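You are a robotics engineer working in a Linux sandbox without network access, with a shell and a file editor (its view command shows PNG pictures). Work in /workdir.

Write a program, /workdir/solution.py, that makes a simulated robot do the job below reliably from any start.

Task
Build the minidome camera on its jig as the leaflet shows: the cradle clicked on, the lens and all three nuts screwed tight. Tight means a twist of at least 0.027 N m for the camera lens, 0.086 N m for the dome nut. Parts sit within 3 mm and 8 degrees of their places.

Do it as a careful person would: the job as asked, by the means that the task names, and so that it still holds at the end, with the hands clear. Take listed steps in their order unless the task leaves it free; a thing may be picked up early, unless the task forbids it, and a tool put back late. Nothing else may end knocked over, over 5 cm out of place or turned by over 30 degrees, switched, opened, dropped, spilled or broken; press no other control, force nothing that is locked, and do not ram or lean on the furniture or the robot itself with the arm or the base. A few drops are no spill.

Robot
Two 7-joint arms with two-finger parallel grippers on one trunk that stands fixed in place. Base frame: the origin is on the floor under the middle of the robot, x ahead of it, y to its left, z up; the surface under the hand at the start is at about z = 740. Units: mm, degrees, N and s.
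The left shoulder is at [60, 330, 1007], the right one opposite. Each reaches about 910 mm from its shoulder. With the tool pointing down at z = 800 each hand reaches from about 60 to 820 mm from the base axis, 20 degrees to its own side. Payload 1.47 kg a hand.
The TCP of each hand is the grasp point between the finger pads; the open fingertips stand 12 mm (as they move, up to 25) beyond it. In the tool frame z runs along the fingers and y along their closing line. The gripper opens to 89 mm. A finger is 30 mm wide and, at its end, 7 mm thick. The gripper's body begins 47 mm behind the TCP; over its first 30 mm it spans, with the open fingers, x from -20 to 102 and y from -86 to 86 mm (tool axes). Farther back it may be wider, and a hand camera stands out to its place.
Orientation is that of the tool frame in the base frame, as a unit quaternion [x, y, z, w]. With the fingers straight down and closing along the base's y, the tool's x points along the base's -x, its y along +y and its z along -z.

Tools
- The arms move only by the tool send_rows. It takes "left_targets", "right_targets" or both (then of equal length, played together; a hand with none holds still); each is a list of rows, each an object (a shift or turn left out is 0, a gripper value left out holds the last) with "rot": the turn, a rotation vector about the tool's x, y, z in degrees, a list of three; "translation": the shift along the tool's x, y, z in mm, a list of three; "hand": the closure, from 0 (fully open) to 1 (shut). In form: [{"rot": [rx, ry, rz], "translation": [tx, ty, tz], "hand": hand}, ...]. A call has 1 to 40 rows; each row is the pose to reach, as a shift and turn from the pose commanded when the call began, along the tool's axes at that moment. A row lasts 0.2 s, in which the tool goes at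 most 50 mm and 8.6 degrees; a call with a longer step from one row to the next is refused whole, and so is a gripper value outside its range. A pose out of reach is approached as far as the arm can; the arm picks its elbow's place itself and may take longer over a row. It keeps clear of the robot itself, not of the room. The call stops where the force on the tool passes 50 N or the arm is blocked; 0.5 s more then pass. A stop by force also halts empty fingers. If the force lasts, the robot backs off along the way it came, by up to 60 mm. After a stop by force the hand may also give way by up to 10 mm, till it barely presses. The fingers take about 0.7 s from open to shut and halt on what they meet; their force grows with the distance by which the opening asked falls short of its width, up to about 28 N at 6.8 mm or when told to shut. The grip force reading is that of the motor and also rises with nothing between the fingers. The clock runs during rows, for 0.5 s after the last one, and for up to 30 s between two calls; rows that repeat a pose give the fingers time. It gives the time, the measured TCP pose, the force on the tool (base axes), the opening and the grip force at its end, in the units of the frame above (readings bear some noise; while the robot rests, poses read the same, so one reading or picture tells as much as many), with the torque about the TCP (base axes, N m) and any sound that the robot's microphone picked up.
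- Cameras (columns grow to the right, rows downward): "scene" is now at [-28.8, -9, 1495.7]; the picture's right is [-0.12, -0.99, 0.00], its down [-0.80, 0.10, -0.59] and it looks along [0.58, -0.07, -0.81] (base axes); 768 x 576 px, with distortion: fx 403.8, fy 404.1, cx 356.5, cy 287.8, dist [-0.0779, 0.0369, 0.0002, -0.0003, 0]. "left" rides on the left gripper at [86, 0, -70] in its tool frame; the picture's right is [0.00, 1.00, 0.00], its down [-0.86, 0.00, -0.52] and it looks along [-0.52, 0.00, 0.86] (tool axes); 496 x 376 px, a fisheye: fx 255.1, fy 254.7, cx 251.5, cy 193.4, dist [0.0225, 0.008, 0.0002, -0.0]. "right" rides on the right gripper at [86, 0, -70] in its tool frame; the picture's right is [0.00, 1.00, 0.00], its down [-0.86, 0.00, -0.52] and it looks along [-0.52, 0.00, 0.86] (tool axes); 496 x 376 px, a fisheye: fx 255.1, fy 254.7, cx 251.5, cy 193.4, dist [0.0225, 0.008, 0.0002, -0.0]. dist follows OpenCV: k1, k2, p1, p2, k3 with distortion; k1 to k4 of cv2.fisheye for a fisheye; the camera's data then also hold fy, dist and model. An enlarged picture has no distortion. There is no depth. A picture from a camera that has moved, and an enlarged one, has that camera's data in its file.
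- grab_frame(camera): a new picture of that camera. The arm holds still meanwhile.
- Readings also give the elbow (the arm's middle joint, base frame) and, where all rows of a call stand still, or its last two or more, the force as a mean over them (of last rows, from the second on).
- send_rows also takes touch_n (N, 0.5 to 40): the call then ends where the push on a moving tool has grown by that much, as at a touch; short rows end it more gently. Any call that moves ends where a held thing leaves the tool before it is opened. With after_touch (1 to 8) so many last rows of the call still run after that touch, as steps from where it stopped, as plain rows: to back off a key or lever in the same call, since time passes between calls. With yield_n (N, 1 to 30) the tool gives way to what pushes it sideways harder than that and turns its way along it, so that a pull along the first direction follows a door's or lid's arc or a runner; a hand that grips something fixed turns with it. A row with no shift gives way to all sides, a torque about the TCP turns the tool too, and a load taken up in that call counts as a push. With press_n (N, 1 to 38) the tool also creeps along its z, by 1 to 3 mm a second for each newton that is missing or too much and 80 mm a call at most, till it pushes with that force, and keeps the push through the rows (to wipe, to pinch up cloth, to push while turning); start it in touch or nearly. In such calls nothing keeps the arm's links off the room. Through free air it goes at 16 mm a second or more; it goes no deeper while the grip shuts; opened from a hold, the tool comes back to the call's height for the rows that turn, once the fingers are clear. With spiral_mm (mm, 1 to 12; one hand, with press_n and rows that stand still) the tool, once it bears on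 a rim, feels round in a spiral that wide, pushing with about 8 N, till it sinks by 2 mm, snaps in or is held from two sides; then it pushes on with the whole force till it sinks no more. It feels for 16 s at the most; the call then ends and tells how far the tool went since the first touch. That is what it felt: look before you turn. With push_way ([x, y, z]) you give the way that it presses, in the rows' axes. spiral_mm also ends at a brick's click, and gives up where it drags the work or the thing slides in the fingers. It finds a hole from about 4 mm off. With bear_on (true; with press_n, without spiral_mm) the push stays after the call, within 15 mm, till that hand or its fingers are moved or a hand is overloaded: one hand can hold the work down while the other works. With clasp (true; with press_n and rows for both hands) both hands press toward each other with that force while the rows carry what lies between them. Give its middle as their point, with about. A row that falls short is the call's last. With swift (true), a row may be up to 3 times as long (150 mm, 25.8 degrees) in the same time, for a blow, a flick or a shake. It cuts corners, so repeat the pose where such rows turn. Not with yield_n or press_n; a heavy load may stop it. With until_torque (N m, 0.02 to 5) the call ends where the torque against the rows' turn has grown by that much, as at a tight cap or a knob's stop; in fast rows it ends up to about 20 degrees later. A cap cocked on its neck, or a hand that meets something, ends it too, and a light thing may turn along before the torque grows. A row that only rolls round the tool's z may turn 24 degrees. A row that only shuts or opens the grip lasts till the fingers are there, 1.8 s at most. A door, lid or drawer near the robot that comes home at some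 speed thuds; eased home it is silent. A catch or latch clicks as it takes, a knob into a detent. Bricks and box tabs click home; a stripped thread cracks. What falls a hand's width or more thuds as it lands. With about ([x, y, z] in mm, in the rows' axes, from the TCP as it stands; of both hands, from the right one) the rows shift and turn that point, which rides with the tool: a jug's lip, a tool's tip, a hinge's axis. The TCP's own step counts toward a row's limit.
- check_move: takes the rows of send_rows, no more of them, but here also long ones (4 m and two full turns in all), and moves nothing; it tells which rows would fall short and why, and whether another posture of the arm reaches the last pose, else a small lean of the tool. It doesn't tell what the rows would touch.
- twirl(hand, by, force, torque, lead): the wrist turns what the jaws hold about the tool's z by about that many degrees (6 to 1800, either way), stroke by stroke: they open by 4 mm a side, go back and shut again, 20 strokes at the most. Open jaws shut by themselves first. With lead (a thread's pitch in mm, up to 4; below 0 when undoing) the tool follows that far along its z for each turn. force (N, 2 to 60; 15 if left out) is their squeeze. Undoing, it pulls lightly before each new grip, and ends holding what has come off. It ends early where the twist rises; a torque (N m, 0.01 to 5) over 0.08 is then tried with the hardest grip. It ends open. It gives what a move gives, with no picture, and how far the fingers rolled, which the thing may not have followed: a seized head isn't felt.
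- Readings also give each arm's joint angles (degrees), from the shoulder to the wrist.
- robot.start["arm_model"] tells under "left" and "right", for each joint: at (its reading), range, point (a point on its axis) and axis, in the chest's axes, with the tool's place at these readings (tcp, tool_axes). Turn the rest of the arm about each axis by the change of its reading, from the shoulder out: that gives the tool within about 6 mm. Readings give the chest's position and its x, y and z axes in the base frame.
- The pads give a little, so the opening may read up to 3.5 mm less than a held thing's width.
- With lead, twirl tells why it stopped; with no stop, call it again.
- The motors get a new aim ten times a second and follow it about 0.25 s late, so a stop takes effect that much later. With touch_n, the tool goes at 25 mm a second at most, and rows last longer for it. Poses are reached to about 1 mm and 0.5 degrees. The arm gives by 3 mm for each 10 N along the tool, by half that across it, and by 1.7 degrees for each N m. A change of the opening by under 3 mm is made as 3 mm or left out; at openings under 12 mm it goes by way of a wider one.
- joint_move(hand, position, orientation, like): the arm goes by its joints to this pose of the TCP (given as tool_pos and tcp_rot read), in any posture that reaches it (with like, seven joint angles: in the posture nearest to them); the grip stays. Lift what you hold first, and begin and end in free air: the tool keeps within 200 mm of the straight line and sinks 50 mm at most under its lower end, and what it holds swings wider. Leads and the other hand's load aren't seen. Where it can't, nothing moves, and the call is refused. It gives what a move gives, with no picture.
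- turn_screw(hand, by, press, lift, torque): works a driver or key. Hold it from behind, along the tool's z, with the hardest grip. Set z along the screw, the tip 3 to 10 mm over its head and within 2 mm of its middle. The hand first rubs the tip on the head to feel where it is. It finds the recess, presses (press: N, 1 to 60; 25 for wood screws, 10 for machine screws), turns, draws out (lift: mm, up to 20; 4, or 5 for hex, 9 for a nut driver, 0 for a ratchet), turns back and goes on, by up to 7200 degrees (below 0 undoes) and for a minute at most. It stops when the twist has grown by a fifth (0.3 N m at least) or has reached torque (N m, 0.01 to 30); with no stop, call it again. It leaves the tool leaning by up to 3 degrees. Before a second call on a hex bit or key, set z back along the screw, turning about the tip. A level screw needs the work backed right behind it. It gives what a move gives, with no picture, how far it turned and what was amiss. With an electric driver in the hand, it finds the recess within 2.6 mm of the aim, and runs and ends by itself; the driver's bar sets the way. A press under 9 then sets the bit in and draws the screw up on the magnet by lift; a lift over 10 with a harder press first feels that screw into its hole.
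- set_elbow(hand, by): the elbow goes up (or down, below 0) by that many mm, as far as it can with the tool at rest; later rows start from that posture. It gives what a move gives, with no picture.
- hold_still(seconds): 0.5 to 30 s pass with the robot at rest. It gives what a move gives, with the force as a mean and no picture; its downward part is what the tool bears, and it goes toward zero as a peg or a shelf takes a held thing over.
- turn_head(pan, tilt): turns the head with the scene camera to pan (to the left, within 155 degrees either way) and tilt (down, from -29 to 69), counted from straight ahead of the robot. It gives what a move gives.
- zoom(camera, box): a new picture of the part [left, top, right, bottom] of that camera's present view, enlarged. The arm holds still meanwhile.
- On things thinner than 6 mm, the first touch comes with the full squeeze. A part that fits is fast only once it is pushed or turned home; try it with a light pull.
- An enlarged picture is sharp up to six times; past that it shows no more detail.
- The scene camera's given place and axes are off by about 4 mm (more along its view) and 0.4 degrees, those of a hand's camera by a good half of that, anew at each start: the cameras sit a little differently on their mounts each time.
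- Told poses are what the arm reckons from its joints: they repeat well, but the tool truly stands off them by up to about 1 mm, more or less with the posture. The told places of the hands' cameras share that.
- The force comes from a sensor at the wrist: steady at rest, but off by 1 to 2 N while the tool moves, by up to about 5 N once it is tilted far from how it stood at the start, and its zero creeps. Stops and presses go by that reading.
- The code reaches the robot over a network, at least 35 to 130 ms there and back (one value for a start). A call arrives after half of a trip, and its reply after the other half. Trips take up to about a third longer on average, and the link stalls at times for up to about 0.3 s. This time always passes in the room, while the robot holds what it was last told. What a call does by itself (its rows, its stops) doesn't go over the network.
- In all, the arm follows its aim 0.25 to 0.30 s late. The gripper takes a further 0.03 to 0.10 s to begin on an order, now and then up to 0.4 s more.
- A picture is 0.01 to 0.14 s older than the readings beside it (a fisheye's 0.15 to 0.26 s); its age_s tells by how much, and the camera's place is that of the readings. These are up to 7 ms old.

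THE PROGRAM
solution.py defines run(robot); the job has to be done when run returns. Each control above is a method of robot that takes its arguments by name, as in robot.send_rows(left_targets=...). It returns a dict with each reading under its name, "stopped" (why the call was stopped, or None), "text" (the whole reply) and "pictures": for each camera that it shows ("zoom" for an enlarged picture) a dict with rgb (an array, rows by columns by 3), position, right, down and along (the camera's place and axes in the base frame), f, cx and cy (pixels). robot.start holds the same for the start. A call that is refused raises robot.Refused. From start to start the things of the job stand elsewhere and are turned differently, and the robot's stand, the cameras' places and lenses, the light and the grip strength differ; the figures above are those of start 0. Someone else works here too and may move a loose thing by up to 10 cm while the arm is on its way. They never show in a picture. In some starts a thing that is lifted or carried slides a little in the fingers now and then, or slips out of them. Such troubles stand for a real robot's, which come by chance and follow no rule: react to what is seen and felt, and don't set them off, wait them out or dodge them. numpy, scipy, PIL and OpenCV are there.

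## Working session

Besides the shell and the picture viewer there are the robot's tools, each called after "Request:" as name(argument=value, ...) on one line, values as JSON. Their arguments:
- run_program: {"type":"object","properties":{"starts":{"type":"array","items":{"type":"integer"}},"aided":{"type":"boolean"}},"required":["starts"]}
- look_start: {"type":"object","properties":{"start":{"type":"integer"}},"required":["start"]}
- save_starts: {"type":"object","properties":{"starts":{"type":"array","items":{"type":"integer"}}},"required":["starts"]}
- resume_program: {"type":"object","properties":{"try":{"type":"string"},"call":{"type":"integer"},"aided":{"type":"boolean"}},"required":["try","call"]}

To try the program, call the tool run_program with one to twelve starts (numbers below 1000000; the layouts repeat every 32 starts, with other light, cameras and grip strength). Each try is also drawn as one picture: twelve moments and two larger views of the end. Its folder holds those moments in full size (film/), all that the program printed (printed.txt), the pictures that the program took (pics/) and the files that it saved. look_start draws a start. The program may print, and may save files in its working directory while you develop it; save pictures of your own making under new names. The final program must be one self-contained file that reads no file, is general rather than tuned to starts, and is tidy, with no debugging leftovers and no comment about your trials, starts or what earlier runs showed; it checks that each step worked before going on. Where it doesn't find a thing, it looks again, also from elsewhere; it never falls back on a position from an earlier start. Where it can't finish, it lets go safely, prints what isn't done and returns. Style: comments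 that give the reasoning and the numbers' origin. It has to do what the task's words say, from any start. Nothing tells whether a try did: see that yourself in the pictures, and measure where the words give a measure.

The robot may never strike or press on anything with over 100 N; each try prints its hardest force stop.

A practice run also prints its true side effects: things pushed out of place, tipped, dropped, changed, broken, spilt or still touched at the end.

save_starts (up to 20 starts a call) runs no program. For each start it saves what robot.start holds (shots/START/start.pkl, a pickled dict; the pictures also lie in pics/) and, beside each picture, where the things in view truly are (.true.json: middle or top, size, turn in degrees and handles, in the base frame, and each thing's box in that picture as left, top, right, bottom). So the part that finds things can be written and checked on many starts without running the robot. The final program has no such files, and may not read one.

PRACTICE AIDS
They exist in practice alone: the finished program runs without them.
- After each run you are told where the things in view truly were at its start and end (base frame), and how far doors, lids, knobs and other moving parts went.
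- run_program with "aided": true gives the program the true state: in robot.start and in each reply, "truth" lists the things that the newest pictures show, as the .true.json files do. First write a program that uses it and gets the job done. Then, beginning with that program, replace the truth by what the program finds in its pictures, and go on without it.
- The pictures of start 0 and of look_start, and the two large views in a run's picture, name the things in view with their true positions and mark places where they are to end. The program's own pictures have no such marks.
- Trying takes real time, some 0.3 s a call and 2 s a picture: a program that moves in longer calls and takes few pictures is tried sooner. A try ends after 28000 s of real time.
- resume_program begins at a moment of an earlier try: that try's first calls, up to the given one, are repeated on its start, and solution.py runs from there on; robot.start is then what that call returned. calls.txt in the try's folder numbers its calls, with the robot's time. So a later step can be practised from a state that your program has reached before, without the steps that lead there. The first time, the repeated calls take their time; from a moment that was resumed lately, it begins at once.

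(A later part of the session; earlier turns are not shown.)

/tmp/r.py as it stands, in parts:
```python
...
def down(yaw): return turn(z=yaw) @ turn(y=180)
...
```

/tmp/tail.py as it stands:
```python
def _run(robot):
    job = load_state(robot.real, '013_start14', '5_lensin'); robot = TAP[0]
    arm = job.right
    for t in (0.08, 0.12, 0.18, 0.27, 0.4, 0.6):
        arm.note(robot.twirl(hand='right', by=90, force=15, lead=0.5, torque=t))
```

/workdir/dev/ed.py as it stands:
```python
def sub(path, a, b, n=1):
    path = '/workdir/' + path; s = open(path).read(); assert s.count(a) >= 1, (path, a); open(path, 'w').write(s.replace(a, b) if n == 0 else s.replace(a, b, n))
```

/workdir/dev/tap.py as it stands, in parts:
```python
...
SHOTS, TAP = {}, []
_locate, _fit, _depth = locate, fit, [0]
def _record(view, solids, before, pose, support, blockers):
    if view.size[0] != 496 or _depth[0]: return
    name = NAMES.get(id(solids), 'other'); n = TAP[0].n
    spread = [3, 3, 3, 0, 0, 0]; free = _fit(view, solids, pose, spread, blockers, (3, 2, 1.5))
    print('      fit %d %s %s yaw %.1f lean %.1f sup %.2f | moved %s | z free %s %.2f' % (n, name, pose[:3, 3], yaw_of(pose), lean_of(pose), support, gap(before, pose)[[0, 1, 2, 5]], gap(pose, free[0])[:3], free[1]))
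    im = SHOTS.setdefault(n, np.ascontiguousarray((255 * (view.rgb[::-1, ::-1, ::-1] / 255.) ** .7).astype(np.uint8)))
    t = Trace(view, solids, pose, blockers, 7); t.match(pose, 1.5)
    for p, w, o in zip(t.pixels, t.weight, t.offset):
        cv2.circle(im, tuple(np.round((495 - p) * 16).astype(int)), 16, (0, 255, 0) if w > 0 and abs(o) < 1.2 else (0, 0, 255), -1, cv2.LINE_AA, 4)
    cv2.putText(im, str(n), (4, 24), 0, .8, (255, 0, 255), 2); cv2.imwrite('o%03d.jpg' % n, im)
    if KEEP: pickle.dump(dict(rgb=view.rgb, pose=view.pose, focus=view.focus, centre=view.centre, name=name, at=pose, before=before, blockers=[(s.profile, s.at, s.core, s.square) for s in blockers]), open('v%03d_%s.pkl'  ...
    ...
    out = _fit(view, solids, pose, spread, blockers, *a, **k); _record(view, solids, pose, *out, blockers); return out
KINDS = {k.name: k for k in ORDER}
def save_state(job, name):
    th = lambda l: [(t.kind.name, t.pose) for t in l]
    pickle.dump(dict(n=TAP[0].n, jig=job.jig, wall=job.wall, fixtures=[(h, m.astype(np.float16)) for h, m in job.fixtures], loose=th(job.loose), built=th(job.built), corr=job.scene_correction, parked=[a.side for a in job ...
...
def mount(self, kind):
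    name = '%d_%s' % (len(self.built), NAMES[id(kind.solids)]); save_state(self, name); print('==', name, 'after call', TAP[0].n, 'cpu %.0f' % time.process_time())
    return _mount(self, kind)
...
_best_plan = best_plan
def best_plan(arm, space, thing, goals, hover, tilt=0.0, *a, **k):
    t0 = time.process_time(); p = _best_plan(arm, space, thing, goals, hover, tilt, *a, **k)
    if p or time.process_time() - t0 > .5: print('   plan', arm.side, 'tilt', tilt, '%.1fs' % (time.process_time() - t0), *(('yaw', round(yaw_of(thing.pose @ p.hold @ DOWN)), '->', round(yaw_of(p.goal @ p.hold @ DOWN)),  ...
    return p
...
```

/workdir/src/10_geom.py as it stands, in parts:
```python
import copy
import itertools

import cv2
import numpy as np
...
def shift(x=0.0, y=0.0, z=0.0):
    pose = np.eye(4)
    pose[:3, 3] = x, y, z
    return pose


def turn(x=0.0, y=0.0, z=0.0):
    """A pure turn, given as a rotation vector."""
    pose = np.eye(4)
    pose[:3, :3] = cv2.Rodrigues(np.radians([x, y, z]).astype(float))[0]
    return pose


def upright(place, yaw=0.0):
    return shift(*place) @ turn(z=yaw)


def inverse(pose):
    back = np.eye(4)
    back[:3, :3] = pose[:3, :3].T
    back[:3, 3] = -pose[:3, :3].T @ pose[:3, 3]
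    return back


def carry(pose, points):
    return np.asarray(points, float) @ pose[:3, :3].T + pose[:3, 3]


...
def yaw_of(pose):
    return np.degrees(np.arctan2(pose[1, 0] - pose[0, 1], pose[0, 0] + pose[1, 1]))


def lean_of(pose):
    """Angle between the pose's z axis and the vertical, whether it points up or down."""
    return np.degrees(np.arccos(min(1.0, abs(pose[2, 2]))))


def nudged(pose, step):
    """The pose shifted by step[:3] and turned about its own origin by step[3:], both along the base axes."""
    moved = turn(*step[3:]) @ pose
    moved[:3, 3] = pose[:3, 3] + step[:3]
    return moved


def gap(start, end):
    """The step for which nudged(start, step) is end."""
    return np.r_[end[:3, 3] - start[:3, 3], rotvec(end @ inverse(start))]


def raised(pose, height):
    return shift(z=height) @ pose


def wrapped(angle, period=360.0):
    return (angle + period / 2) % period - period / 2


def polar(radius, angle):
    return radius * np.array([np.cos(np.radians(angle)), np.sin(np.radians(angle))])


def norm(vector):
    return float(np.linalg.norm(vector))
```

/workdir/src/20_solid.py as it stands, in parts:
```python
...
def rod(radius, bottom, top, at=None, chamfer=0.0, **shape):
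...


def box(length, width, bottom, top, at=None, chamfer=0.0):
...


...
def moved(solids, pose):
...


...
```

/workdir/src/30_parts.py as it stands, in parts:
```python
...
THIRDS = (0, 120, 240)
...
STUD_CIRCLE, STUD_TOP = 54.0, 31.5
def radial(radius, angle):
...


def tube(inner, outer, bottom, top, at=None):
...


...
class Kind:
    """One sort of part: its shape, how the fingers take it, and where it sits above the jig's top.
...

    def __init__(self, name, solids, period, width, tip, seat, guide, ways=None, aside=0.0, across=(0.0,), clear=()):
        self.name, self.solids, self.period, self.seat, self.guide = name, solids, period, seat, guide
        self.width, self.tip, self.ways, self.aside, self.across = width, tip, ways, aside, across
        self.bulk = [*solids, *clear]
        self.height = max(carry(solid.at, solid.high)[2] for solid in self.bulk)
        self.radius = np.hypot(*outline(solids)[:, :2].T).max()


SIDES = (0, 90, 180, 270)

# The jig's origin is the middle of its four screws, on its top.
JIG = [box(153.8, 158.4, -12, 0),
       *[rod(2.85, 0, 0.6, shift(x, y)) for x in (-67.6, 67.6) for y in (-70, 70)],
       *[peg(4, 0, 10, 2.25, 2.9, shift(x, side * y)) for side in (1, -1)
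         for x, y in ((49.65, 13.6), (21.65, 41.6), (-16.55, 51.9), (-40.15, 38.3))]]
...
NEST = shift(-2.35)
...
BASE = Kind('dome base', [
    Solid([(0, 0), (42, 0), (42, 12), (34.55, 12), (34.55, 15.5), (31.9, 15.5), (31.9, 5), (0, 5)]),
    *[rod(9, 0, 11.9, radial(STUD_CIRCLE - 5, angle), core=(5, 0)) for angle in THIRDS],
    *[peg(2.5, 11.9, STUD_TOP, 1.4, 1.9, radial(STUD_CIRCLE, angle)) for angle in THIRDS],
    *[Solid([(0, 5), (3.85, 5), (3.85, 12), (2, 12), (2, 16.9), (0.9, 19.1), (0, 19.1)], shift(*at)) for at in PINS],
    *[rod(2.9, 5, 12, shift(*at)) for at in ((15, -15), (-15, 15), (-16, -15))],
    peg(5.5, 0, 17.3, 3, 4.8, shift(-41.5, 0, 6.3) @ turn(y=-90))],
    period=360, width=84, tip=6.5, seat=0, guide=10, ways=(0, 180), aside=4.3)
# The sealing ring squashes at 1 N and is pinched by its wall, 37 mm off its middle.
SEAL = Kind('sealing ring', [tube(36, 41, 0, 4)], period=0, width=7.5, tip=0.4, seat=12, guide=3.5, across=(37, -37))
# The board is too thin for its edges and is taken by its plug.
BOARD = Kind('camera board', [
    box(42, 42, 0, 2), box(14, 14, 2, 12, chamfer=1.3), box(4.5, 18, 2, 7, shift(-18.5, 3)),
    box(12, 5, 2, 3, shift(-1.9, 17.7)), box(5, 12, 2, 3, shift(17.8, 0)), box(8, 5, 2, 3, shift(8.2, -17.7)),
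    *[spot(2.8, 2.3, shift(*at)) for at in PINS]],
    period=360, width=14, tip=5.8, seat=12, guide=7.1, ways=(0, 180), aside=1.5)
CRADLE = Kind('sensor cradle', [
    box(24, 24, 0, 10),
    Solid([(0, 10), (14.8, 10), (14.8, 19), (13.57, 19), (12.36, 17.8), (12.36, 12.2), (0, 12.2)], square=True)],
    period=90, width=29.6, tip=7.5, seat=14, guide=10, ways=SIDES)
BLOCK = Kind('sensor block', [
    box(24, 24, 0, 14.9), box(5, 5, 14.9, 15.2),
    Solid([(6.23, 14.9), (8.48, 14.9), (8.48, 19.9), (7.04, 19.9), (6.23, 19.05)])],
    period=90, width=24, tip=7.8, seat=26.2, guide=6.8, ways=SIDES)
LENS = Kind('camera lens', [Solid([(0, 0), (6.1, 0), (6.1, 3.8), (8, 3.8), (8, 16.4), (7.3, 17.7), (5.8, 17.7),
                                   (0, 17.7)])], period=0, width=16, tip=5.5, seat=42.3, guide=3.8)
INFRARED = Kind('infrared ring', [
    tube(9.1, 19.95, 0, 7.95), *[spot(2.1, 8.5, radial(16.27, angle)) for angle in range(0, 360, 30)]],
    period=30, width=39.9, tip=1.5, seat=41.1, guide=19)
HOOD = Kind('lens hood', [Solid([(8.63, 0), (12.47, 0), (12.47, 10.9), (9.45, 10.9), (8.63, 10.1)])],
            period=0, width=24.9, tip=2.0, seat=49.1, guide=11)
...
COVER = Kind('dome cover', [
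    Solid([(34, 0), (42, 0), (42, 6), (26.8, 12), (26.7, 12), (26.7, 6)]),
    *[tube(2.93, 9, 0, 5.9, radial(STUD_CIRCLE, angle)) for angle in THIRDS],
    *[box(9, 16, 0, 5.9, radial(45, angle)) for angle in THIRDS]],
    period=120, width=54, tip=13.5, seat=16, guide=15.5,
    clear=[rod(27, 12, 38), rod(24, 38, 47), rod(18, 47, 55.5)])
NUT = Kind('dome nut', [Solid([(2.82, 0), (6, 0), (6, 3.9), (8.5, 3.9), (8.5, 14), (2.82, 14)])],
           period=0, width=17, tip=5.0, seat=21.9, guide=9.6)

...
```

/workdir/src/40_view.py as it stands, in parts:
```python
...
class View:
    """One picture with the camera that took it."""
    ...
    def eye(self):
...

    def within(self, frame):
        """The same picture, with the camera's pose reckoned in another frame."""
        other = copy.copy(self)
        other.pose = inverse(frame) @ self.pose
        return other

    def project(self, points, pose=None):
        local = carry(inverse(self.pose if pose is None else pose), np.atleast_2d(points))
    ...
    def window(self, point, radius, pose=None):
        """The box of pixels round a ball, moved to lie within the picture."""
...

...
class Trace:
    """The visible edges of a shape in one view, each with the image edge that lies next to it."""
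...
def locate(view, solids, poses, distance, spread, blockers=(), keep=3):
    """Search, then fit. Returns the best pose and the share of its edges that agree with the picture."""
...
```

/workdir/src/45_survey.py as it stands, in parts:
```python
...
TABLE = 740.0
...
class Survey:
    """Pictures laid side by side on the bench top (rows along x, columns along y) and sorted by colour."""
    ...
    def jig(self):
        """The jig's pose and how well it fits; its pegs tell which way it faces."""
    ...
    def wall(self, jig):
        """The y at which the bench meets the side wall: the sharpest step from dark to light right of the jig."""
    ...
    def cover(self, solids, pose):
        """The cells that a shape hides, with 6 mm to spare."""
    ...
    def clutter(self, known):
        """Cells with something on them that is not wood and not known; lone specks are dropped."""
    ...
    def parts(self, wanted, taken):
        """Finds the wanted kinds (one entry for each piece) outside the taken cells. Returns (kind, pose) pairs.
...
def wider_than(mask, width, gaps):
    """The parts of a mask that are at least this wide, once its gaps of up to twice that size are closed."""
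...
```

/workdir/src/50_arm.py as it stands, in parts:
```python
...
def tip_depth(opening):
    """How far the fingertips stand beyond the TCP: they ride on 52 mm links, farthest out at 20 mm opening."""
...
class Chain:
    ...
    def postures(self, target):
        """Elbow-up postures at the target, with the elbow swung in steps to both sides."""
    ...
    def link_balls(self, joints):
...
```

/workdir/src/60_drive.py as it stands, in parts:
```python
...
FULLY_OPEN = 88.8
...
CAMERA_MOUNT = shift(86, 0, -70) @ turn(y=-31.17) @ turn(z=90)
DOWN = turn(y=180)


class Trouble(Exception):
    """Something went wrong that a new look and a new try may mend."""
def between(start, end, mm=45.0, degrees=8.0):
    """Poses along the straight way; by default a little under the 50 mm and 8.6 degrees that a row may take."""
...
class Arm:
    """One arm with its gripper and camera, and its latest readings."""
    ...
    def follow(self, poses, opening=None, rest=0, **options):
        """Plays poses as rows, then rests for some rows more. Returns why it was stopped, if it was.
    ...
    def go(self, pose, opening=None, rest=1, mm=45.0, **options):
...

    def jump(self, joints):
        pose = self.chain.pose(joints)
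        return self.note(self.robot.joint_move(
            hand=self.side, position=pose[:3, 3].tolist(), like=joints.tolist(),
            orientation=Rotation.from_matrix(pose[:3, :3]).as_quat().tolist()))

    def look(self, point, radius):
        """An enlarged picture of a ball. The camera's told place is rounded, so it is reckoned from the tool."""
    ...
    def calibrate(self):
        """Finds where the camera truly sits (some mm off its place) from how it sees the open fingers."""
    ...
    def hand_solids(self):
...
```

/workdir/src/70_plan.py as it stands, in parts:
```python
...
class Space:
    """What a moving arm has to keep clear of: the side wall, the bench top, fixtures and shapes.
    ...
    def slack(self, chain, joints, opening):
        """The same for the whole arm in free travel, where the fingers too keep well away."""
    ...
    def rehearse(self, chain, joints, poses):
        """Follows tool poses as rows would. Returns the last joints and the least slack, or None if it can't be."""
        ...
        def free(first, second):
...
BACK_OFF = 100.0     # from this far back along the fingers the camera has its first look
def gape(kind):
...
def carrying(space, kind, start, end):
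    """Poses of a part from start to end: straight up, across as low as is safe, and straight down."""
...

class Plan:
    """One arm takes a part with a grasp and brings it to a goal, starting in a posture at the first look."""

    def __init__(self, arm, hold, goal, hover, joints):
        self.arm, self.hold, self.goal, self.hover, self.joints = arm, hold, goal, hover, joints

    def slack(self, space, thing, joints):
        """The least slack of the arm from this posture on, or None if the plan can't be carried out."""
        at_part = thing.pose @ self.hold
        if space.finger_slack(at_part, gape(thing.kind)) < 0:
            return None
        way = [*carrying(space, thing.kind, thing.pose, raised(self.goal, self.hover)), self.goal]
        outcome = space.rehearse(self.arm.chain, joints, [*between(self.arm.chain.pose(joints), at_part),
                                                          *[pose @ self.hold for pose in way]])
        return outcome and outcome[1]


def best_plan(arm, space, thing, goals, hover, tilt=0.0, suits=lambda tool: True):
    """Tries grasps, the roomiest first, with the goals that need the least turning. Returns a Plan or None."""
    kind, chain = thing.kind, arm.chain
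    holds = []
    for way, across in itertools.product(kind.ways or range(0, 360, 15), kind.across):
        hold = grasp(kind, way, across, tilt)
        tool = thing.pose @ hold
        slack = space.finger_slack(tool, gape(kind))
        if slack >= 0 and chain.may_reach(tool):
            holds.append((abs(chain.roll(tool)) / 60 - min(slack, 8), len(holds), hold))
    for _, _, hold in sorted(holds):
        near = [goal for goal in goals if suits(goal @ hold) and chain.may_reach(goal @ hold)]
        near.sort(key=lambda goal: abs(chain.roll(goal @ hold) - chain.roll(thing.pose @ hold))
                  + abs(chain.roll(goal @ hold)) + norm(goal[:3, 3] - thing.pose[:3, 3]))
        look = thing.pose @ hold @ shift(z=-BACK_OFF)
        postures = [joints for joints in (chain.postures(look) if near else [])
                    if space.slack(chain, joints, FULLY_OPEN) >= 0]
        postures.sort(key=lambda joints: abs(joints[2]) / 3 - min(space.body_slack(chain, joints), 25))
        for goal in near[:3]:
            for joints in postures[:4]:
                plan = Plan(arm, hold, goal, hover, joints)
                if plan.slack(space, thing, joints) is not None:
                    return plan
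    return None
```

```bash
cd /workdir; cp -r src /workdir/dev/src_v1; cat > /tmp/e1.py <<'EOF'
exec(open('/workdir/dev/ed.py').read())
# ---- parts
sub('src/30_parts.py', '''    def __init__(self, name, solids, period, width, tip, seat, guide, ways=None, aside=0.0, across=(0.0,), clear=()):
        self.name, self.solids, self.period, self.seat, self.guide = name, solids, period, seat, guide
        self.width, self.tip, self.ways, self.aside, self.across = width, tip, ways, aside, across
        self.bulk = [*solids, *clear]
''', '''    def __init__(self, name, solids, period, width, tip, seat, guide,
                 ways=None, aside=0.0, across=(0.0,), drop=0.0, thread=None, bulk=None):
        self.name, self.solids, self.period, self.seat, self.guide = name, solids, period, seat, guide
        self.width, self.tip, self.ways, self.aside, self.across = width, tip, ways, aside, across
        self.drop, self.thread, self.bulk = drop, thread, bulk or solids
''')
sub('src/30_parts.py', "SIDES = (0, 90, 180, 270)\n", '''Thread = namedtuple('Thread', 'pitch length torque swing')
SIDES = (0, 90, 180, 270)
''')
sub('src/10_geom.py', "import itertools\n", "import itertools\nfrom collections import namedtuple\n")
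sub('src/10_geom.py', "import copy\n", "")
sub('src/30_parts.py', "ways=(0, 180), aside=4.3)", "ways=(0, 180), aside=4.3, drop=1.0)")
sub('src/30_parts.py', "SEAL = Kind('sealing ring', [tube(36, 41, 0, 4)], period=0, width=7.5, tip=0.4, seat=12, guide=3.5, across=(37, -37))",
    "SEAL = Kind('sealing ring', [tube(36, 41, 0, 4)],\n            period=0, width=7.5, tip=0.4, seat=12, guide=3.5, across=(37, -37), drop=2.0)")
sub('src/30_parts.py', "ways=(0, 180), aside=1.5)", "ways=(0, 180), aside=1.5, drop=2.0)")
sub('src/30_parts.py', "(0, 17.7)])], period=0, width=16, tip=5.5, seat=42.3, guide=3.8)", "(0, 17.7)])],\n            period=0, width=16, tip=5.5, seat=42.3, guide=3.8, thread=Thread(0.5, 1.9, 0.05, 64))")
sub('src/30_parts.py', "    clear=[rod(27, 12, 38), rod(24, 38, 47), rod(18, 47, 55.5)])",
"""    bulk=[*[rod(*step) for step in ((42, 0, 7), (37, 7, 9), (32, 9, 11), (27, 11, 38), (24, 38, 47), (18, 47, 55.5))],
          *[rod(9, 0, 5.9, radial(STUD_CIRCLE - 5, angle), core=(5, 0)) for angle in THIRDS]])""")
sub('src/30_parts.py', "period=0, width=17, tip=5.0, seat=21.9, guide=9.6)", "period=0, width=17, tip=6.5, seat=21.9, guide=9.6, thread=Thread(0.8, 7.0, 0.12, 44))")
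# ---- view
sub('src/40_view.py', '''    def within(self, frame):
        """The same picture, with the camera's pose reckoned in another frame."""
        other = copy.copy(self)
        other.pose = inverse(frame) @ self.pose
        return other

''', '')
s = open('/workdir/src/40_view.py').read().rstrip('\n') + '''


def sight(view, solids, pose, distance, blockers, turns=None):
    """Locates a shape that should stand level at the height of pose; turns are the yaws to try, unless it's round.

    A camera is surest of direction and least sure of distance. So the distance is left free in the fit, and the
    shape is then slid along the line of sight back to its known height. Returns that pose, how much higher the
    shape seemed to be, and the share of its edges that agree.
    """
    found, support = locate(view, solids, [pose @ turn(z=yaw) for yaw in turns or (0,)], distance,
                            [3, 3, 2, 0, 0, 3 if turns else 0], blockers)
    if not support:
        return pose, 0.0, 0.0
    along = carry(found, Trace(view, solids, found, blockers).points).mean(axis=0) - view.eye
    rise = found[2, 3] - pose[2, 3]
    return shift(*(-along * rise / along[2])) @ found, rise, support


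'''
open('/workdir/src/40_view.py', 'w').write(s)
# ---- plan
sub('src/70_plan.py', '''class Plan:
    """One arm takes a part with a grasp and brings it to a goal, starting in a posture at the first look."""

    def __init__(self, arm, hold, goal, hover, joints):
        self.arm, self.hold, self.goal, self.hover, self.joints = arm, hold, goal, hover, joints
''', '''class Plan:
    """One arm takes a part with a grasp and brings it to a goal, starting in a posture at the first look.

    At the goal it has room to turn the part by swing, either way.
    """

    def __init__(self, arm, hold, goal, hover, swing, joints):
        self.arm, self.hold, self.goal, self.hover, self.swing, self.joints = arm, hold, goal, hover, swing, joints
''')
sub('src/70_plan.py', '''        outcome = space.rehearse(self.arm.chain, joints, [*between''', '''        if self.swing:
            way += [self.goal @ turn(z=self.swing * share) for share in (0.33, 0.67, 1, 0.5, 0, -0.33, -0.67, -1)]
        outcome = space.rehearse(self.arm.chain, joints, [*between''')
sub('src/70_plan.py', "def best_plan(arm, space, thing, goals, hover, tilt=0.0, suits=lambda tool: True):", "def best_plan(arm, space, thing, goals, hover, tilt, swing=0.0, suits=lambda tool: True):")
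sub('src/70_plan.py', "plan = Plan(arm, hold, goal, hover, joints)", "plan = Plan(arm, hold, goal, hover, swing, joints)")
# ---- drive
sub('src/60_drive.py', '''    def jump(self, joints):''', '''    def feel(self, pose, force=4.0):
        """Goes on slowly to the pose or until the way is barred; a mere graze or a quirk of the sensor isn't that."""
        for _ in range(5):
            before = self.tool
            stopped = self.go(pose, mm=1.5, touch_n=force)
            if not stopped or DROPPED in stopped or norm(gap(before, self.tool)[:3]) < 0.5:
                break
        return stopped

    def jump(self, joints):''')
sub('src/60_drive.py', "DOWN = turn(y=180)\n", "DOWN = turn(y=180)\nDROPPED = 'left the tool'      # words of the stop that tells of a lost part\n")
EOF
python3 /tmp/e1.py
cat > src/80_job.py <<'EOF'
# ---------------------------------------------------------------- the job

ORDER = (BASE, SEAL, BOARD, CRADLE, BLOCK, LENS, INFRARED, HOOD, COVER, NUT, NUT, NUT)
SITS_ON = {SEAL: BASE, BOARD: BASE, CRADLE: BOARD, BLOCK: CRADLE, LENS: BLOCK, INFRARED: LENS, HOOD: LENS,
           COVER: BASE, NUT: BASE}
PARKED = {'right': shift(350, -305, 1180), 'left': shift(350, 330, 1180)}      # high, out of the head's view
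FREE = [3, 3, 3, 5, 5, 5]       # spread for fitting a thing that may lie askew
HOVER = 14.0                    # mm between a held part and what takes it, for the camera to see both


class Thing:
    def __init__(self, kind, pose):
        self.kind, self.pose = kind, pose
        self.held = None        # its pose in the tool frame, while it is in a hand

    def solids(self):
        return moved(self.kind.solids, self.pose)

    def middle(self):
        return carry(self.pose, [0, 0, self.kind.height / 2])


class Job:
    def __init__(self, robot):
        self.robot = robot
        self.right, self.left = self.arms = Arm(robot, 'right'), Arm(robot, 'left')
        self.jig, self.wall, self.fixtures = None, None, []
        self.loose, self.built = [], []
        self.scene_correction = np.eye(4)
        self.parked = set()

    # ------------------------------------------------------------ getting about

    def space(self, without=None):
        if not self.fixtures:
            # Until the bench has been looked over, keep 14 cm above it and short of whatever stands at its back.
            return Space(self.wall, [box(2000, 3000, 0, TABLE + 140), box(400, 3000, 0, 1100, shift(1020))])
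        things = [thing for thing in self.loose + self.built if thing is not without]
        solids = [solid for thing in things for solid in moved(thing.kind.bulk, thing.pose)]
        return Space(self.wall, solids + moved(JIG, self.jig), self.fixtures)

    def travel(self, arm, joints):
        self.parked.discard(arm)
        route = self.space().route(arm.chain, arm.joints, joints, arm.opening)
        if route is None:
            raise Trouble(f'no free way for the {arm.side} arm')
        for posture in route:
            stopped = arm.jump(posture)
            if stopped:
                raise Trouble(stopped)

    def park(self, *arms):
        for arm in arms:
            if arm not in self.parked:
                self.travel(arm, arm.chain.postures(PARKED[arm.side] @ turn(z=-90) @ DOWN)[0])
                self.parked.add(arm)

    def visit(self, arm, joints):
        self.park(*[other for other in self.arms if other is not arm])
        self.travel(arm, joints)

    def free_spots(self, arm, radius, without=None):
        """Places on the bare bench that the arm reaches with ease and that have room all round."""
        spots = np.array([(x, y, TABLE + 6, 0) for x in range(380, 680, 20) for y in range(-300, 320, 20)], float)
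        spots = spots[np.linalg.norm(spots[:, :2] - arm.chain.shoulder[:2], axis=1) < 640]
        spots = spots[spots[:, 1] > self.wall + 200]
        room = self.space(without).room(spots, table=False) - radius
        return spots[room > min(45, room.max() - 5), :2]

    # ------------------------------------------------------------ finding things

    def overview(self):
        """Enlarged pictures of the whole bench from the head."""
        self.park(self.left, self.right)
        self.robot.turn_head(pan=-8, tilt=50)
        whole = View(self.robot.grab_frame(camera='scene')['pictures']['scene'])
        windows = [whole.window(np.array([x, y, TABLE]), radius)
                   for x, radius in ((430, 185), (760, 200)) for y in (-480, -170, 140, 400)]
        views = [View(self.robot.zoom(camera='scene', box=window)['pictures']['zoom']) for window in windows]
        for view in views:
            view.pose = self.scene_correction @ view.pose
        return views

    def prepare(self):
        # The wall is not seen yet. It can be no nearer than the right arm reaches now, or when it hangs plain.
        links = self.right.chain.link_balls(self.right.joints)
        self.wall = min((links[:, 1] - links[:, 3]).min() - 1, self.right.chain.shoulder[1] - 150)
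        views = self.overview()
        survey = Survey(views)
        seen, support = survey.jig()
        self.wall = survey.wall(seen)
        # The head's camera is off by up to 2 cm on the bench; the hand's camera tells by how much.
        arm = self.right
        over = shift(seen[0, 3] - 110, seen[1, 3] + 30, TABLE + 200) @ turn(z=-30) @ DOWN
        self.visit(arm, arm.chain.postures(over)[0])
        arm.go(arm.tool)
        arm.calibrate()
        self.jig, _, support = sight(arm.look(seen[:3, 3], 125), JIG, seen, 30, arm.hand_solids(), turns=(0,))
        self.scene_correction = self.jig @ inverse(seen)
        for view in views:
            view.pose = self.scene_correction @ view.pose
        self.take_stock(views)
        for arm in self.arms:
            self.feel_bench(arm)

    def take_stock(self, views):
        survey = Survey(views)
        self.wall = survey.wall(self.jig)
        known = survey.cover(JIG, self.jig)
        tall = wider_than(survey.clutter(known), 120, 8)
        taken = tall.copy()
        for thing in self.built:
            taken |= survey.cover(thing.kind.bulk, thing.pose)
        self.loose = [Thing(kind, pose) for kind, pose in survey.parts(ORDER[len(self.built):], taken)]
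        for thing in self.loose + self.built:
            known |= survey.cover(thing.kind.bulk, thing.pose)
        # One picture gives no heights. Cables and stands are low, cartons and devices are a hand high,
        # and anything as wide as the leaflet rises to its height a little behind its foot.
        low = survey.clutter(known)
        bulky = wider_than(low, 50, 14) & ~known
        behind = ndimage.distance_transform_edt(tall) > 45
        self.fixtures = [(height, ndimage.distance_transform_edt(~mask))
                         for height, mask in ((13, low), (90, bulky), (270, behind)) if mask.any()]

    def feel_bench(self, arm):
        """Touches the bench near the jig: the heights that an arm reckons are off by up to a millimetre."""
        spot = min(self.free_spots(arm, 20), key=lambda spot: norm(spot - self.jig[:2, 3]))
        opening = 20.0
        on_bench = upright([*spot, TABLE + tip_depth(opening)], 180) @ DOWN
        self.visit(arm, arm.chain.postures(raised(on_bench, BACK_OFF))[0])
        arm.go(arm.tool)
        arm.calibrate()
        arm.go(raised(on_bench, 6), opening, rest=2)
        arm.feel(raised(on_bench, -4), 3)
        arm.level += on_bench[2, 3] - arm.tool[2, 3]
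        arm.tool[2, 3] = on_bench[2, 3]
        arm.go(raised(on_bench, BACK_OFF), rest=0)

    def blockers(self, arm, place, without=None):
        near = [thing for thing in self.loose + self.built
                if thing is not without and norm(thing.pose[:2, 3] - place[:2]) < 120]
        return arm.hand_solids() + [solid for thing in near for solid in thing.solids()]

    def spot(self, arm, view, thing, distance, turns=(0,)):
        """Sights a thing near where it is believed to be."""
        return sight(view, thing.kind.solids, thing.pose, distance, self.blockers(arm, thing.middle(), thing),
                     turns if thing.kind.period else None)

    def examine(self, arm, thing, distance):
        """Puts a loose thing's pose right from the hand's camera, if it lies within distance of where it was."""
        kind = thing.kind
        view = arm.look(thing.middle(), kind.radius + distance + 8)
        pose, rise, support = self.spot(arm, view, thing, distance, (-6, -3, 0, 3, 6))
        if support < 0.65 or abs(rise) > 3.5:
            # It may rest on the jig, or lean on its edge.
            leans = [(0, 0), *[polar(lean, angle) for lean in (8, 17) for angle in range(0, 360, 45)]]
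            poses = [nudged(upright([*thing.pose[:2, 3], TABLE + rest], yaw_of(thing.pose)), [0, 0, 0, *lean, 0])
                     for rest in (0, 7, 14) for lean in leans]
            askew, share = locate(view, kind.solids, poses, distance + 8, FREE,
                                  self.blockers(arm, thing.middle(), thing), keep=8)
            if share > support - 0.03 and (lean_of(askew) > 3 or askew[2, 3] > pose[2, 3] + 3.5):
                pose, support = askew, share
        if support < 0.45:
            raise Trouble(f'the {kind.name} is not where it was')
        thing.pose = pose

    # ------------------------------------------------------------ taking and carrying

    def under(self, kind):
        return next(thing for thing in self.built if thing.kind is SITS_ON[kind])

    def seat_of(self, kind):
        """The pose that a part of this kind has when it is home."""
        if kind is BASE:
            return self.jig @ NEST
        under = self.under(kind)
        yaw = yaw_of((under if under.kind.period else self.built[0]).pose)
        seat = upright([*under.pose[:2, 3], self.jig[2, 3] + kind.seat], yaw)
        if kind is NUT:
            return seat @ radial(STUD_CIRCLE, THIRDS[sum(thing.kind is NUT for thing in self.built)])
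        return seat

    def plan_to_seat(self, thing):
        kind = thing.kind
        seat = self.seat_of(kind)
        goals = [seat @ turn(z=yaw) for yaw in range(0, 360, kind.period or 15)]
        # The fingers pass between the studs with the sealing ring, and stay beside the dome with a nut.
        every = {SEAL: 60, NUT: 180}.get(kind)

        def suits(tool):
            return every is None or abs(wrapped(yaw_of(inverse(seat) @ tool @ DOWN), every)) < 8

        if not kind.period:
            thing.pose = thing.pose @ turn(z=yaw_of(seat) - yaw_of(thing.pose))
        space = self.space(thing)
        swing = kind.thread.swing if kind.thread else 0.0
        for tilt in (0, 8, -8, 16, -16, 24, -24, 32, -32)[:{SEAL: 9, NUT: 7}.get(kind, 3)]:
            for arm in self.arms:
                plan = best_plan(arm, space, thing, goals, kind.guide + HOVER, tilt, swing, suits)
                if plan:
                    return plan
        return None

    def plan_to_bench(self, thing):
        """A plan that puts the part on a free spot from where the right hand can take it straight down."""
        space, kind = self.space(thing), thing.kind
        goals = [upright([*spot, TABLE], yaw_of(thing.pose) + yaw)
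                 for spot in self.free_spots(self.right, kind.radius, thing) for yaw in (0, 60, -60)]
        arms = sorted(self.arms, key=lambda arm: norm(arm.chain.shoulder - thing.pose[:3, 3]))
        for tilt in (0, 10, -10, 20, -20, 30, 40, 50):
            for arm in arms:
                plan = best_plan(arm, space, thing, goals, 10.0, tilt)
                if plan:
                    return plan
        raise Trouble(f'no way to take the {kind.name}')

    def take(self, thing, plan):
        """Looks twice on the way down, and grips."""
        arm, kind = plan.arm, thing.kind
        self.visit(arm, plan.joints)
        arm.go(arm.tool, gape(kind), rest=0)
        self.examine(arm, thing, 16)
        if plan.slack(self.space(thing), thing, arm.joints) is None:
            raise Trouble(f'the {kind.name} needs another grasp')
        arm.go(thing.pose @ plan.hold @ shift(z=-(kind.height - kind.tip + 8)), rest=2)
        self.examine(arm, thing, 5)
        at_part = thing.pose @ plan.hold
        arm.go(at_part @ shift(z=-(kind.height - kind.tip + 3)), rest=0)
        arm.go(at_part, mm=4, touch_n=6)
        if norm(gap(arm.tool, at_part)[:3]) > 1.5:
            raise Trouble(f'the fingers met something at the {kind.name}')
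        arm.follow([arm.tool], opening=0)
        if not -4.5 < arm.opening - kind.width < 1.5:
            raise Trouble(f'the fingers closed to {arm.opening:.1f} mm on the {kind.name}')
        # The fingers have drawn it to their middle.
        thing.held = inverse(arm.tool) @ thing.pose
        thing.held[1, 3] = inverse(plan.hold)[1, 3]

    def move(self, arm, thing, poses, **options):
        """Leads a held part through poses."""
        stopped = arm.follow([pose @ inverse(thing.held) for pose in poses], **options)
        thing.pose = arm.tool @ thing.held
        if stopped:
            raise Trouble(stopped)

    def lower(self, arm, thing, goal, height):
        """Feels a held part down to a height above its goal. Returns the height that it got to."""
        stopped = arm.feel(raised(goal, height) @ inverse(thing.held))
        thing.pose = arm.tool @ thing.held
        if stopped and DROPPED in stopped:
            raise Trouble(stopped)
        return thing.pose[2, 3] - goal[2, 3]

    def bring(self, thing, plan):
        way = carrying(self.space(thing), thing.kind, thing.pose, raised(plan.goal, plan.hover))
        self.move(plan.arm, thing, way, rest=2)

    def let_go(self, arm, thing):
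        arm.follow([arm.tool], opening=gape(thing.kind))
        thing.held = None
        arm.go(arm.tool @ shift(z=-(thing.kind.height - thing.kind.tip + 15)), mm=15, rest=2)

    def ferry(self, thing):
        plan = self.plan_to_bench(thing)
        arm = plan.arm
        self.take(thing, plan)
        self.bring(thing, plan)
        self.lower(arm, thing, plan.goal, -3)
        thing.pose = upright([*thing.pose[:2, 3], TABLE], yaw_of(thing.pose))
        self.let_go(arm, thing)
        arm.go(raised(arm.tool, 60), rest=0)

    # ------------------------------------------------------------ putting parts together

    def align(self, arm, thing, goal):
        """Sees the held part and what takes it in one picture. Returns the goal anew."""
        kind = thing.kind
        view = arm.look(goal[:3, 3] + [0, 0, kind.guide + HOVER / 2 + kind.height / 3], kind.radius + 24)
        thing.pose, rise, support = sight(view, kind.solids, arm.tool @ thing.held, 4, arm.hand_solids(),
                                          (0,) if kind.period else None)
        thing.held = inverse(arm.tool) @ thing.pose
        before = self.seat_of(kind)
        if kind is BASE:
            self.jig, _, _ = sight(view, JIG, self.jig, 4, self.blockers(arm, goal[:3, 3]))
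        else:
            under = self.under(kind)
            under.pose, _, _ = self.spot(arm, view, under, 5)
        return self.seat_of(kind) @ inverse(before) @ goal

    def insert(self, arm, thing, goal):
        kind = thing.kind
        goal = self.align(arm, thing, goal)
        # Joints stick on small moves, so the aim is put right in stages on the way down.
        for above in (8, 5, 2):
            self.move(arm, thing, between(thing.pose, raised(goal, kind.guide + above), mm=3), rest=1)
        height = self.lower(arm, thing, goal, kind.drop or -2)
        print('   inserted to', round(height, 2), 'off', gap(goal, thing.pose)[[0, 1, 5]])
        return goal

    def click(self, arm, cradle):
        """Presses the cradle's rim with the fingertips; in the grip it would slide before it snaps, at about 22 N."""
        opening = 21.3      # puts the middle of each fingertip on the rim
        on_rim = arm.tool.copy()
        on_rim[:3, 3] = cradle.pose[:3, 3] + [0, 0, CRADLE.height + tip_depth(opening)]
        arm.go(raised(on_rim, 6), opening, rest=3)
        arm.go(raised(on_rim, -2), mm=2, touch_n=3)
        for force in (26, 35):
            arm.follow([arm.tool], rest=9, press_n=force, yield_n=2)
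            snapped = 'snap' in arm.heard
            if snapped:
                break
        for force in (14, 2):
            arm.follow([arm.tool], rest=6, press_n=force, yield_n=1)
        arm.go(raised(arm.tool, 12), FULLY_OPEN / 2, rest=2)
        return snapped

    def screw(self, arm, thing):
        """Turns the held part about its own upright axis, stroke by stroke, so the hand may as well be tilted."""
        thread, middle, grip = thing.kind.thread, thing.pose, inverse(thing.held)
        loose = thing.kind.width + 7
        angle, turned = 0.0, 0.0

        def tool(at, sunk):
            return raised(middle, -sunk) @ turn(z=-at) @ grip

        def arc(start, end):
            return np.linspace(start, end, int(abs(end - start) / 8.2) + 2)[1:]

        def sunk(by):
            return min(thread.pitch * by / 360, thread.length)

        while turned < 360 * (thread.length / thread.pitch + 2):
            stopped = arm.follow([tool(at, sunk(turned + at - angle) + 0.5) for at in arc(angle, thread.swing)],
                                 until_torque=thread.torque)
            now = -wrapped(yaw_of(arm.tool @ thing.held) - yaw_of(middle))
            turned += now - angle
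            print('   turned', round(turned), 'z', round((arm.tool @ thing.held)[2, 3] - self.jig[2, 3] - thing.kind.seat, 2), 'tq', arm.torque)
            if stopped:
                for more in (2, 4, 6):
                    arm.follow([tool(now + more, sunk(turned) + 0.5)], rest=3)
                    print('   tq', arm.torque, arm.force)
                break
            angle = -thread.swing
            arm.follow([arm.tool, *[tool(at, sunk(turned)) for at in arc(now, angle)]], opening=loose)
            arm.follow([arm.tool], opening=0)
        return turned

    def mount(self, kind):
        thing = next(thing for thing in self.loose if thing.kind is kind)
        plan = self.plan_to_seat(thing)
        if plan is None:
            self.ferry(thing)
            plan = self.plan_to_seat(thing)
        arm = plan.arm
        self.take(thing, plan)
        self.bring(thing, plan)
        goal = self.insert(arm, thing, plan.goal)
        if kind.thread:
            self.screw(arm, thing)
        self.let_go(arm, thing)
        self.loose.remove(thing)
        self.built.append(thing)
        thing.pose = goal
        thing.pose, rise, support = self.spot(arm, arm.look(thing.middle(), kind.radius + 15), thing, 4)
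        if kind is CRADLE:
            self.click(arm, thing)
        arm.go(raised(arm.tool, max(TABLE + 135 - arm.tool[2, 3], 0)), rest=0)


def run(robot):
    job = Job(robot)
    job.prepare()
    for kind in ORDER:
        job.mount(kind)
    job.park(*job.arms)
EOF
cat > /tmp/e2.py <<'EOF'
exec(open('/workdir/dev/ed.py').read())
sub('dev/tap.py', """    spread = [3, 3, 3, 0, 0, 0]; free = _fit(view, solids, pose, spread, blockers, (3, 2, 1.5))
    print('      fit %d %s %s yaw %.1f lean %.1f sup %.2f | moved %s | z free %s %.2f' % (n, name, pose[:3, 3], yaw_of(pose), lean_of(pose), support, gap(before, pose)[[0, 1, 2, 5]], gap(pose, free[0])[:3], free[1]))
""", """    free = _fit(view, solids, pose, FREE, blockers, (3, 2, 1.5))
    print('      fit %d %s %s yaw %.1f lean %.1f sup %.2f | moved %s | free lean %.1f %.2f' % (n, name, pose[:3, 3], yaw_of(pose), lean_of(pose), support, gap(before, pose)[[0, 1, 2, 5]], lean_of(free[0]), free[1]))
""")
sub('dev/tap.py', "KINDS = {", """_sight = sight
def sight(view, solids, pose, *a, **k):
    out = _sight(view, solids, pose, *a, **k); print('        -> %s moved %s rise %.2f' % (out[0][:3, 3], gap(pose, out[0])[[0, 1, 5]], out[1])); return out
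KINDS = {""")
sub('dev/tap.py', "def best_plan(arm, space, thing, goals, hover, tilt=0.0, *a, **k):", "def best_plan(arm, space, thing, goals, hover, tilt, *a, **k):")
sub('dev/tap.py', "save_state(self, name); print('==', name, 'after call', TAP[0].n,", "save_state(self, name); print('==', name, 'after call', TAP[0].n, 'levels', [round(a.level, 2) for a in self.arms],")
EOF
python3 /tmp/e2.py; echo 'KEEP = True' > /tmp/tail.py; python3 dev/build.py dev/tap.py /tmp/tail.py
```

```text
1521 lines
```

Request:
run_program(starts=[9,14])

```text
start 9: the program ran to its end; ended at 101 s after 62 calls; force stops 0; side effects: md seal is still touched; picture: runs/016_start9/film.png
truly, at the start (base frame, mm): dome base middle [433.0, 50.0, 756.0], turned 47.0 degrees; blue sealing ring middle [748.0, 151.0, 754.0], turned -90.0 degrees; camera board middle [638.0, 239.0, 746.0], turned 103.0 degrees; sensor block middle [572.0, 186.0, 750.0], turned -63.0 degrees; infrared ring middle [608.0, -360.0, 744.0], turned -81.0 degrees; lens hood middle [801.0, -297.0, 745.0], turned -92.0 degrees; dome cover middle [719.0, -185.0, 768.0], turned 17.0 degrees; sensor cradle middle [567.0, 288.0, 749.0], turned 131.0 degrees; camera lens middle [681.0, -287.0, 749.0], turned -120.0 degrees; dome nut middle [615.0, -276.0, 747.0], turned -51.0 degrees; dome nut middle [773.0, -74.0, 747.0], turned 107.0 degrees; dome nut middle [585.0, -197.0, 747.0], turned 45.0 degrees; yellow network plug middle [662.0, 426.0, 746.0], turned -90.0 degrees; green power plug middle [660.0, 491.0, 746.0], turned -90.0 degrees
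truly, at the end (base frame, mm): dome base middle [651.0, -39.0, 768.0], turned -90.0 degrees; blue sealing ring middle [740.0, 150.0, 757.0], turned -84.0 degrees; camera board middle [638.0, 239.0, 746.0], turned 103.0 degrees; sensor block middle [572.0, 186.0, 750.0], turned -63.0 degrees; infrared ring middle [608.0, -360.0, 744.0], turned -81.0 degrees; lens hood middle [801.0, -297.0, 745.0], turned -92.0 degrees; dome cover middle [719.0, -185.0, 768.0], turned 17.0 degrees; sensor cradle middle [567.0, 288.0, 749.0], turned 131.0 degrees; camera lens middle [681.0, -287.0, 749.0], turned -120.0 degrees; dome nut middle [615.0, -276.0, 747.0], turned -51.0 degrees; dome nut middle [773.0, -74.0, 747.0], turned 107.0 degrees; dome nut middle [585.0, -197.0, 747.0], turned 45.0 degrees; leaflet middle [945.0, -39.0, 873.0], turned -90.0 degrees; yellow network plug middle [662.0, 426.0, 746.0], turned -90.0 degrees; gel crimp carton middle [993.0, 251.0, 757.0], turned -92.0 degrees; gland carton middle [988.0, 366.0, 777.0], turned -85.0 degrees
-39.7, 786.5] F[-0.3, -0.7, -2.0] Tz-0.010 w84.0/27 
   48    82s r 2 rows  -> [652.2, -40.0, 784.1] F[0.1, -0.8, -1.7] Tz-0.010 w84.0/28 
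   49    84s r 9 rows {'touch_n': 4.0} -> [653.3, -39.5, 773.3] F[-2.2, 0.1, 0.3] Tz0.020 w84.0/28 
   inserted to 1.52 off [ 0.4   0.19 -0.2 ]
   50    85s r 1 rows hand 0.00  -> [653.3, -39.6, 772.2] F[0.2, -0.5, 0.0] Tz-0.010 w88.8/0 
   51    87s r 5 rows  -> [653.3, -39.2, 813.0] F[0.3, -0.7, -0.1] Tz-0.010 w88.8/0 
      fit 52 base [647.57 -39.55 750.82] yaw -0.2 lean 0.0 sup 0.81 | moved [-0.85  0.27 -1.18 -0.19] | free lean 0.3 0.82
        -> [648.45 -39.54 752.  ] moved [ 0.03  0.28 -0.19] rise -1.18
   53    88s r 2 rows  -> [653.5, -39.7, 874.5] F[-0.4, -0.5, 0.4] Tz-0.010 w88.8/0 
== 1_ring after call 53 levels [np.float64(0.6), np.float64(-0.2)] cpu 21
   plan left tilt 0 0.1s yaw 120 -> 120 goal [648.45 -39.54 764.  ] [ 17.  50.  -0.  58.   0.  72. -43.]
   54    91s r joint_move  dq 1 -> [349.7, -305.2, 1179.9] F[0.0, -0.6, -0.1] Tz0.000 w88.8/0 
   55    95s l joint_move  dq 0 -> [713.8, 129.4, 877.1] F[-0.1, 0.1, 0.3] Tz0.000 w19.6/0 
   56    96s l 1 rows hand 0.76  -> [713.7, 129.8, 877.5] F[-0.3, 0.1, 0.3] Tz0.000 w19.6/0 
      fit 57 ring [747.74 151.18 750.58] yaw -0.2 lean 0.0 sup 0.87 | moved [ 1.96  3.07 -1.42  0.  ] | free lean 0.4 0.86
        -> [747.81 150.48 752.  ] moved [2.03 2.37 0.  ] rise -1.42
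   58    97s l 4 rows  -> [715.5, 131.9, 788.4] F[0.0, 0.2, 0.3] Tz0.000 w19.6/0 
      fit 59 ring [747.93 151.02 750.55] yaw -0.2 lean 0.0 sup 0.77 | moved [ 0.12  0.54 -1.45  0.  ] | free lean 0.5 0.81
        -> [748.03 149.76 752.  ] moved [ 0.22 -0.72  0.  ] rise -1.45
   60    98s l 1 rows  -> [716.7, 131.7, 785.1] F[0.0, 0.4, 0.8] Tz0.000 w19.6/0 
   61   100s l 3 rows {'touch_n': 6} -> [715.2, 131.1, 777.4] F[-0.3, 0.2, 1.2] Tz0.000 w19.6/0 
   62   101s l 1 rows hand 1.00  -> [715.0, 131.2, 777.1] F[0.2, 0.0, 0.5] Tz0.000 w0.0/23 
Traceback (most recent call last):
  File "solution.py", line 1517, in run
    try: _run(TAP[0])
         ~~~~^^^^^^^^
  File "solution.py", line 1441, in run
    job.mount(kind)
    ~~~~~~~~~^^^^^^
  File "solution.py", line 1507, in mount
    return _mount(self, kind)
  File "solution.py", line 1422, in mount
    self.take(thing, plan)
    ~~~~~~~~~^^^^^^^^^^^^^
  File "solution.py", line 1301, in take
    raise Trouble(f'the fingers closed to {arm.opening:.1f} mm on the {kind.name}')
<run_path>.Trouble: the fingers closed to 0.0 mm on the sealing ring

start 14: the program ran to its end; ended at 150 s after 98 calls; force stops 0; side effects: none; picture: runs/016_start14/film.png
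truly, at the start (base frame, mm): dome base middle [506.0, -128.0, 756.0], turned -32.0 degrees; blue sealing ring middle [798.0, 101.0, 754.0], turned -90.0 degrees; camera board middle [695.0, 259.0, 746.0], turned 92.0 degrees; sensor block middle [452.0, 100.0, 750.0], turned 121.0 degrees; infrared ring middle [642.0, -326.0, 744.0], turned 173.0 degrees; lens hood middle [622.0, -243.0, 745.0], turned 145.0 degrees; dome cover middle [772.0, -221.0, 768.0], turned 30.0 degrees; sensor cradle middle [501.0, 161.0, 749.0], turned 63.0 degrees; camera lens middle [649.0, 138.0, 749.0], turned -24.0 degrees; dome nut middle [511.0, -317.0, 747.0], turned -81.0 degrees; dome nut middle [483.0, -382.0, 747.0], turned 40.0 degrees; dome nut middle [709.0, -340.0, 747.0], turned -114.0 degrees
truly, at the end (base frame, mm): dome base middle [700.0, -89.0, 768.0], turned -89.0 degrees; blue sealing ring middle [698.0, -88.0, 766.0], turned -71.0 degrees; camera board middle [698.0, -89.0, 770.0], turned -89.0 degrees; sensor block middle [452.0, 100.0, 750.0], turned 121.0 degrees; infrared ring middle [642.0, -326.0, 744.0], turned 173.0 degrees; lens hood middle [622.0, -243.0, 745.0], turned 145.0 degrees; dome cover middle [772.0, -221.0, 768.0], turned 30.0 degrees; sensor cradle middle [501.0, 161.0, 749.0], turned 63.0 degrees; camera lens middle [649.0, 138.0, 749.0], turned -24.0 degrees; dome nut middle [511.0, -317.0, 747.0], turned -81.0 degrees; dome nut middle [483.0, -382.0, 747.0], turned 40.0 degrees; dome nut middle [709.0, -340.0, 747.0], turned -114.0 degrees; leaflet middle [976.0, -91.0, 873.0], turned -91.0 degrees; dome screw carton middle [1038.0, -364.0, 777.0], turned -87.0 degrees; drying sachet carton middle [928.0, -464.0, 757.0], turned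 -152.0 degrees
.7, 1180.6] F[-0.1, -0.3, -0.1] Tz0.010 w27.9/0 
   87   134s r joint_move  dq 1 -> [558.5, 59.7, 871.0] F[-0.3, -0.1, 0.6] Tz0.020 w88.8/0 
   88   135s r 1 rows hand 0.68  -> [558.6, 59.4, 871.1] F[-0.3, 0.1, 0.6] Tz0.010 w27.5/0 
      fit 89 board [558.82  59.34 738.25] yaw -177.8 lean 0.0 sup 0.89 | moved [-1.8  -0.07 -1.75 -0.31] | free lean 0.9 0.83
        -> [559.56  59.36 740.  ] moved [-1.06 -0.05 -0.31] rise -1.75
   90   137s r 4 rows  -> [558.1, 59.2, 784.2] F[0.0, 0.2, 0.2] Tz0.000 w27.5/0 
      fit 91 board [558.95  59.58 738.27] yaw -177.7 lean 0.0 sup 0.88 | moved [-0.61  0.22 -1.73  0.01] | free lean 0.7 0.87
        -> [560.23  59.62 740.  ] moved [0.67 0.26 0.01] rise -1.73
   92   138s r 1 rows  -> [559.5, 60.0, 780.3] F[0.1, 0.2, 0.3] Tz0.020 w27.5/0 
   93   140s r 4 rows {'touch_n': 6} -> [558.7, 59.8, 770.9] F[-0.2, 0.3, 0.5] Tz0.020 w27.5/0 
   94   141s r 1 rows hand 1.00  -> [558.6, 59.8, 770.8] F[-0.1, 0.2, 0.5] Tz0.010 w14.1/28 
   95   147s r 24 rows  -> [688.4, -76.2, 826.1] F[-0.1, -0.2, 0.4] Tz0.000 w14.1/27 
   96   148s r 5 rows  -> [699.1, -88.4, 815.8] F[-0.1, 0.2, 0.2] Tz0.010 w14.1/28 
      fit 97 board [698.32 -88.48 783.4 ] yaw -0.1 lean 0.1 sup 0.84 | moved [ 0.89 -0.04 -1.6   0.1 ] | free lean 0.4 0.84
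        -> [697.03 -88.46 785.  ] moved [-0.41 -0.02  0.1 ] rise -1.60
      fit 97 base [698.69 -88.14 751.33] yaw 0.5 lean 0.0 sup 0.81 | moved [ 0.52  0.51 -0.67  0.34] | free lean 0.2 0.83
        -> [698.29 -88.13 752.  ] moved [0.12 0.53 0.34] rise -0.67
   98   150s r 4 rows  -> [700.1, -88.6, 808.8] F[0.0, 0.3, 0.0] Tz0.010 w0.0/22 stopped in row 4 (right hand): the held thing left the tool; the commanded pose is now the measured one
Traceback (most recent call last):
  File "solution.py", line 1517, in run
    try: _run(TAP[0])
         ~~~~^^^^^^^^
  File "solution.py", line 1441, in run
    job.mount(kind)
    ~~~~~~~~~^^^^^^
  File "solution.py", line 1507, in mount
    return _mount(self, kind)
  File "solution.py", line 1424, in mount
    goal = self.insert(arm, thing, plan.goal)
  File "solution.py", line 1362, in insert
    self.move(arm, thing, between(thing.pose, raised(goal, kind.guide + above), mm=3), rest=1)
    ~~~~~~~~~^^^^^^^^^^^^^^^^^^^^^^^^^^^^^^^^^^^^^^^^^^^^^^^^^^^^^^^^^^^^^^^^^^^^^^^^^^^^^^^^^
  File "solution.py", line 1311, in move
    raise Trouble(stopped)
<run_path>.Trouble: stopped in row 4 (right hand): the held thing left the tool; the commanded pose is now the measured one
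```

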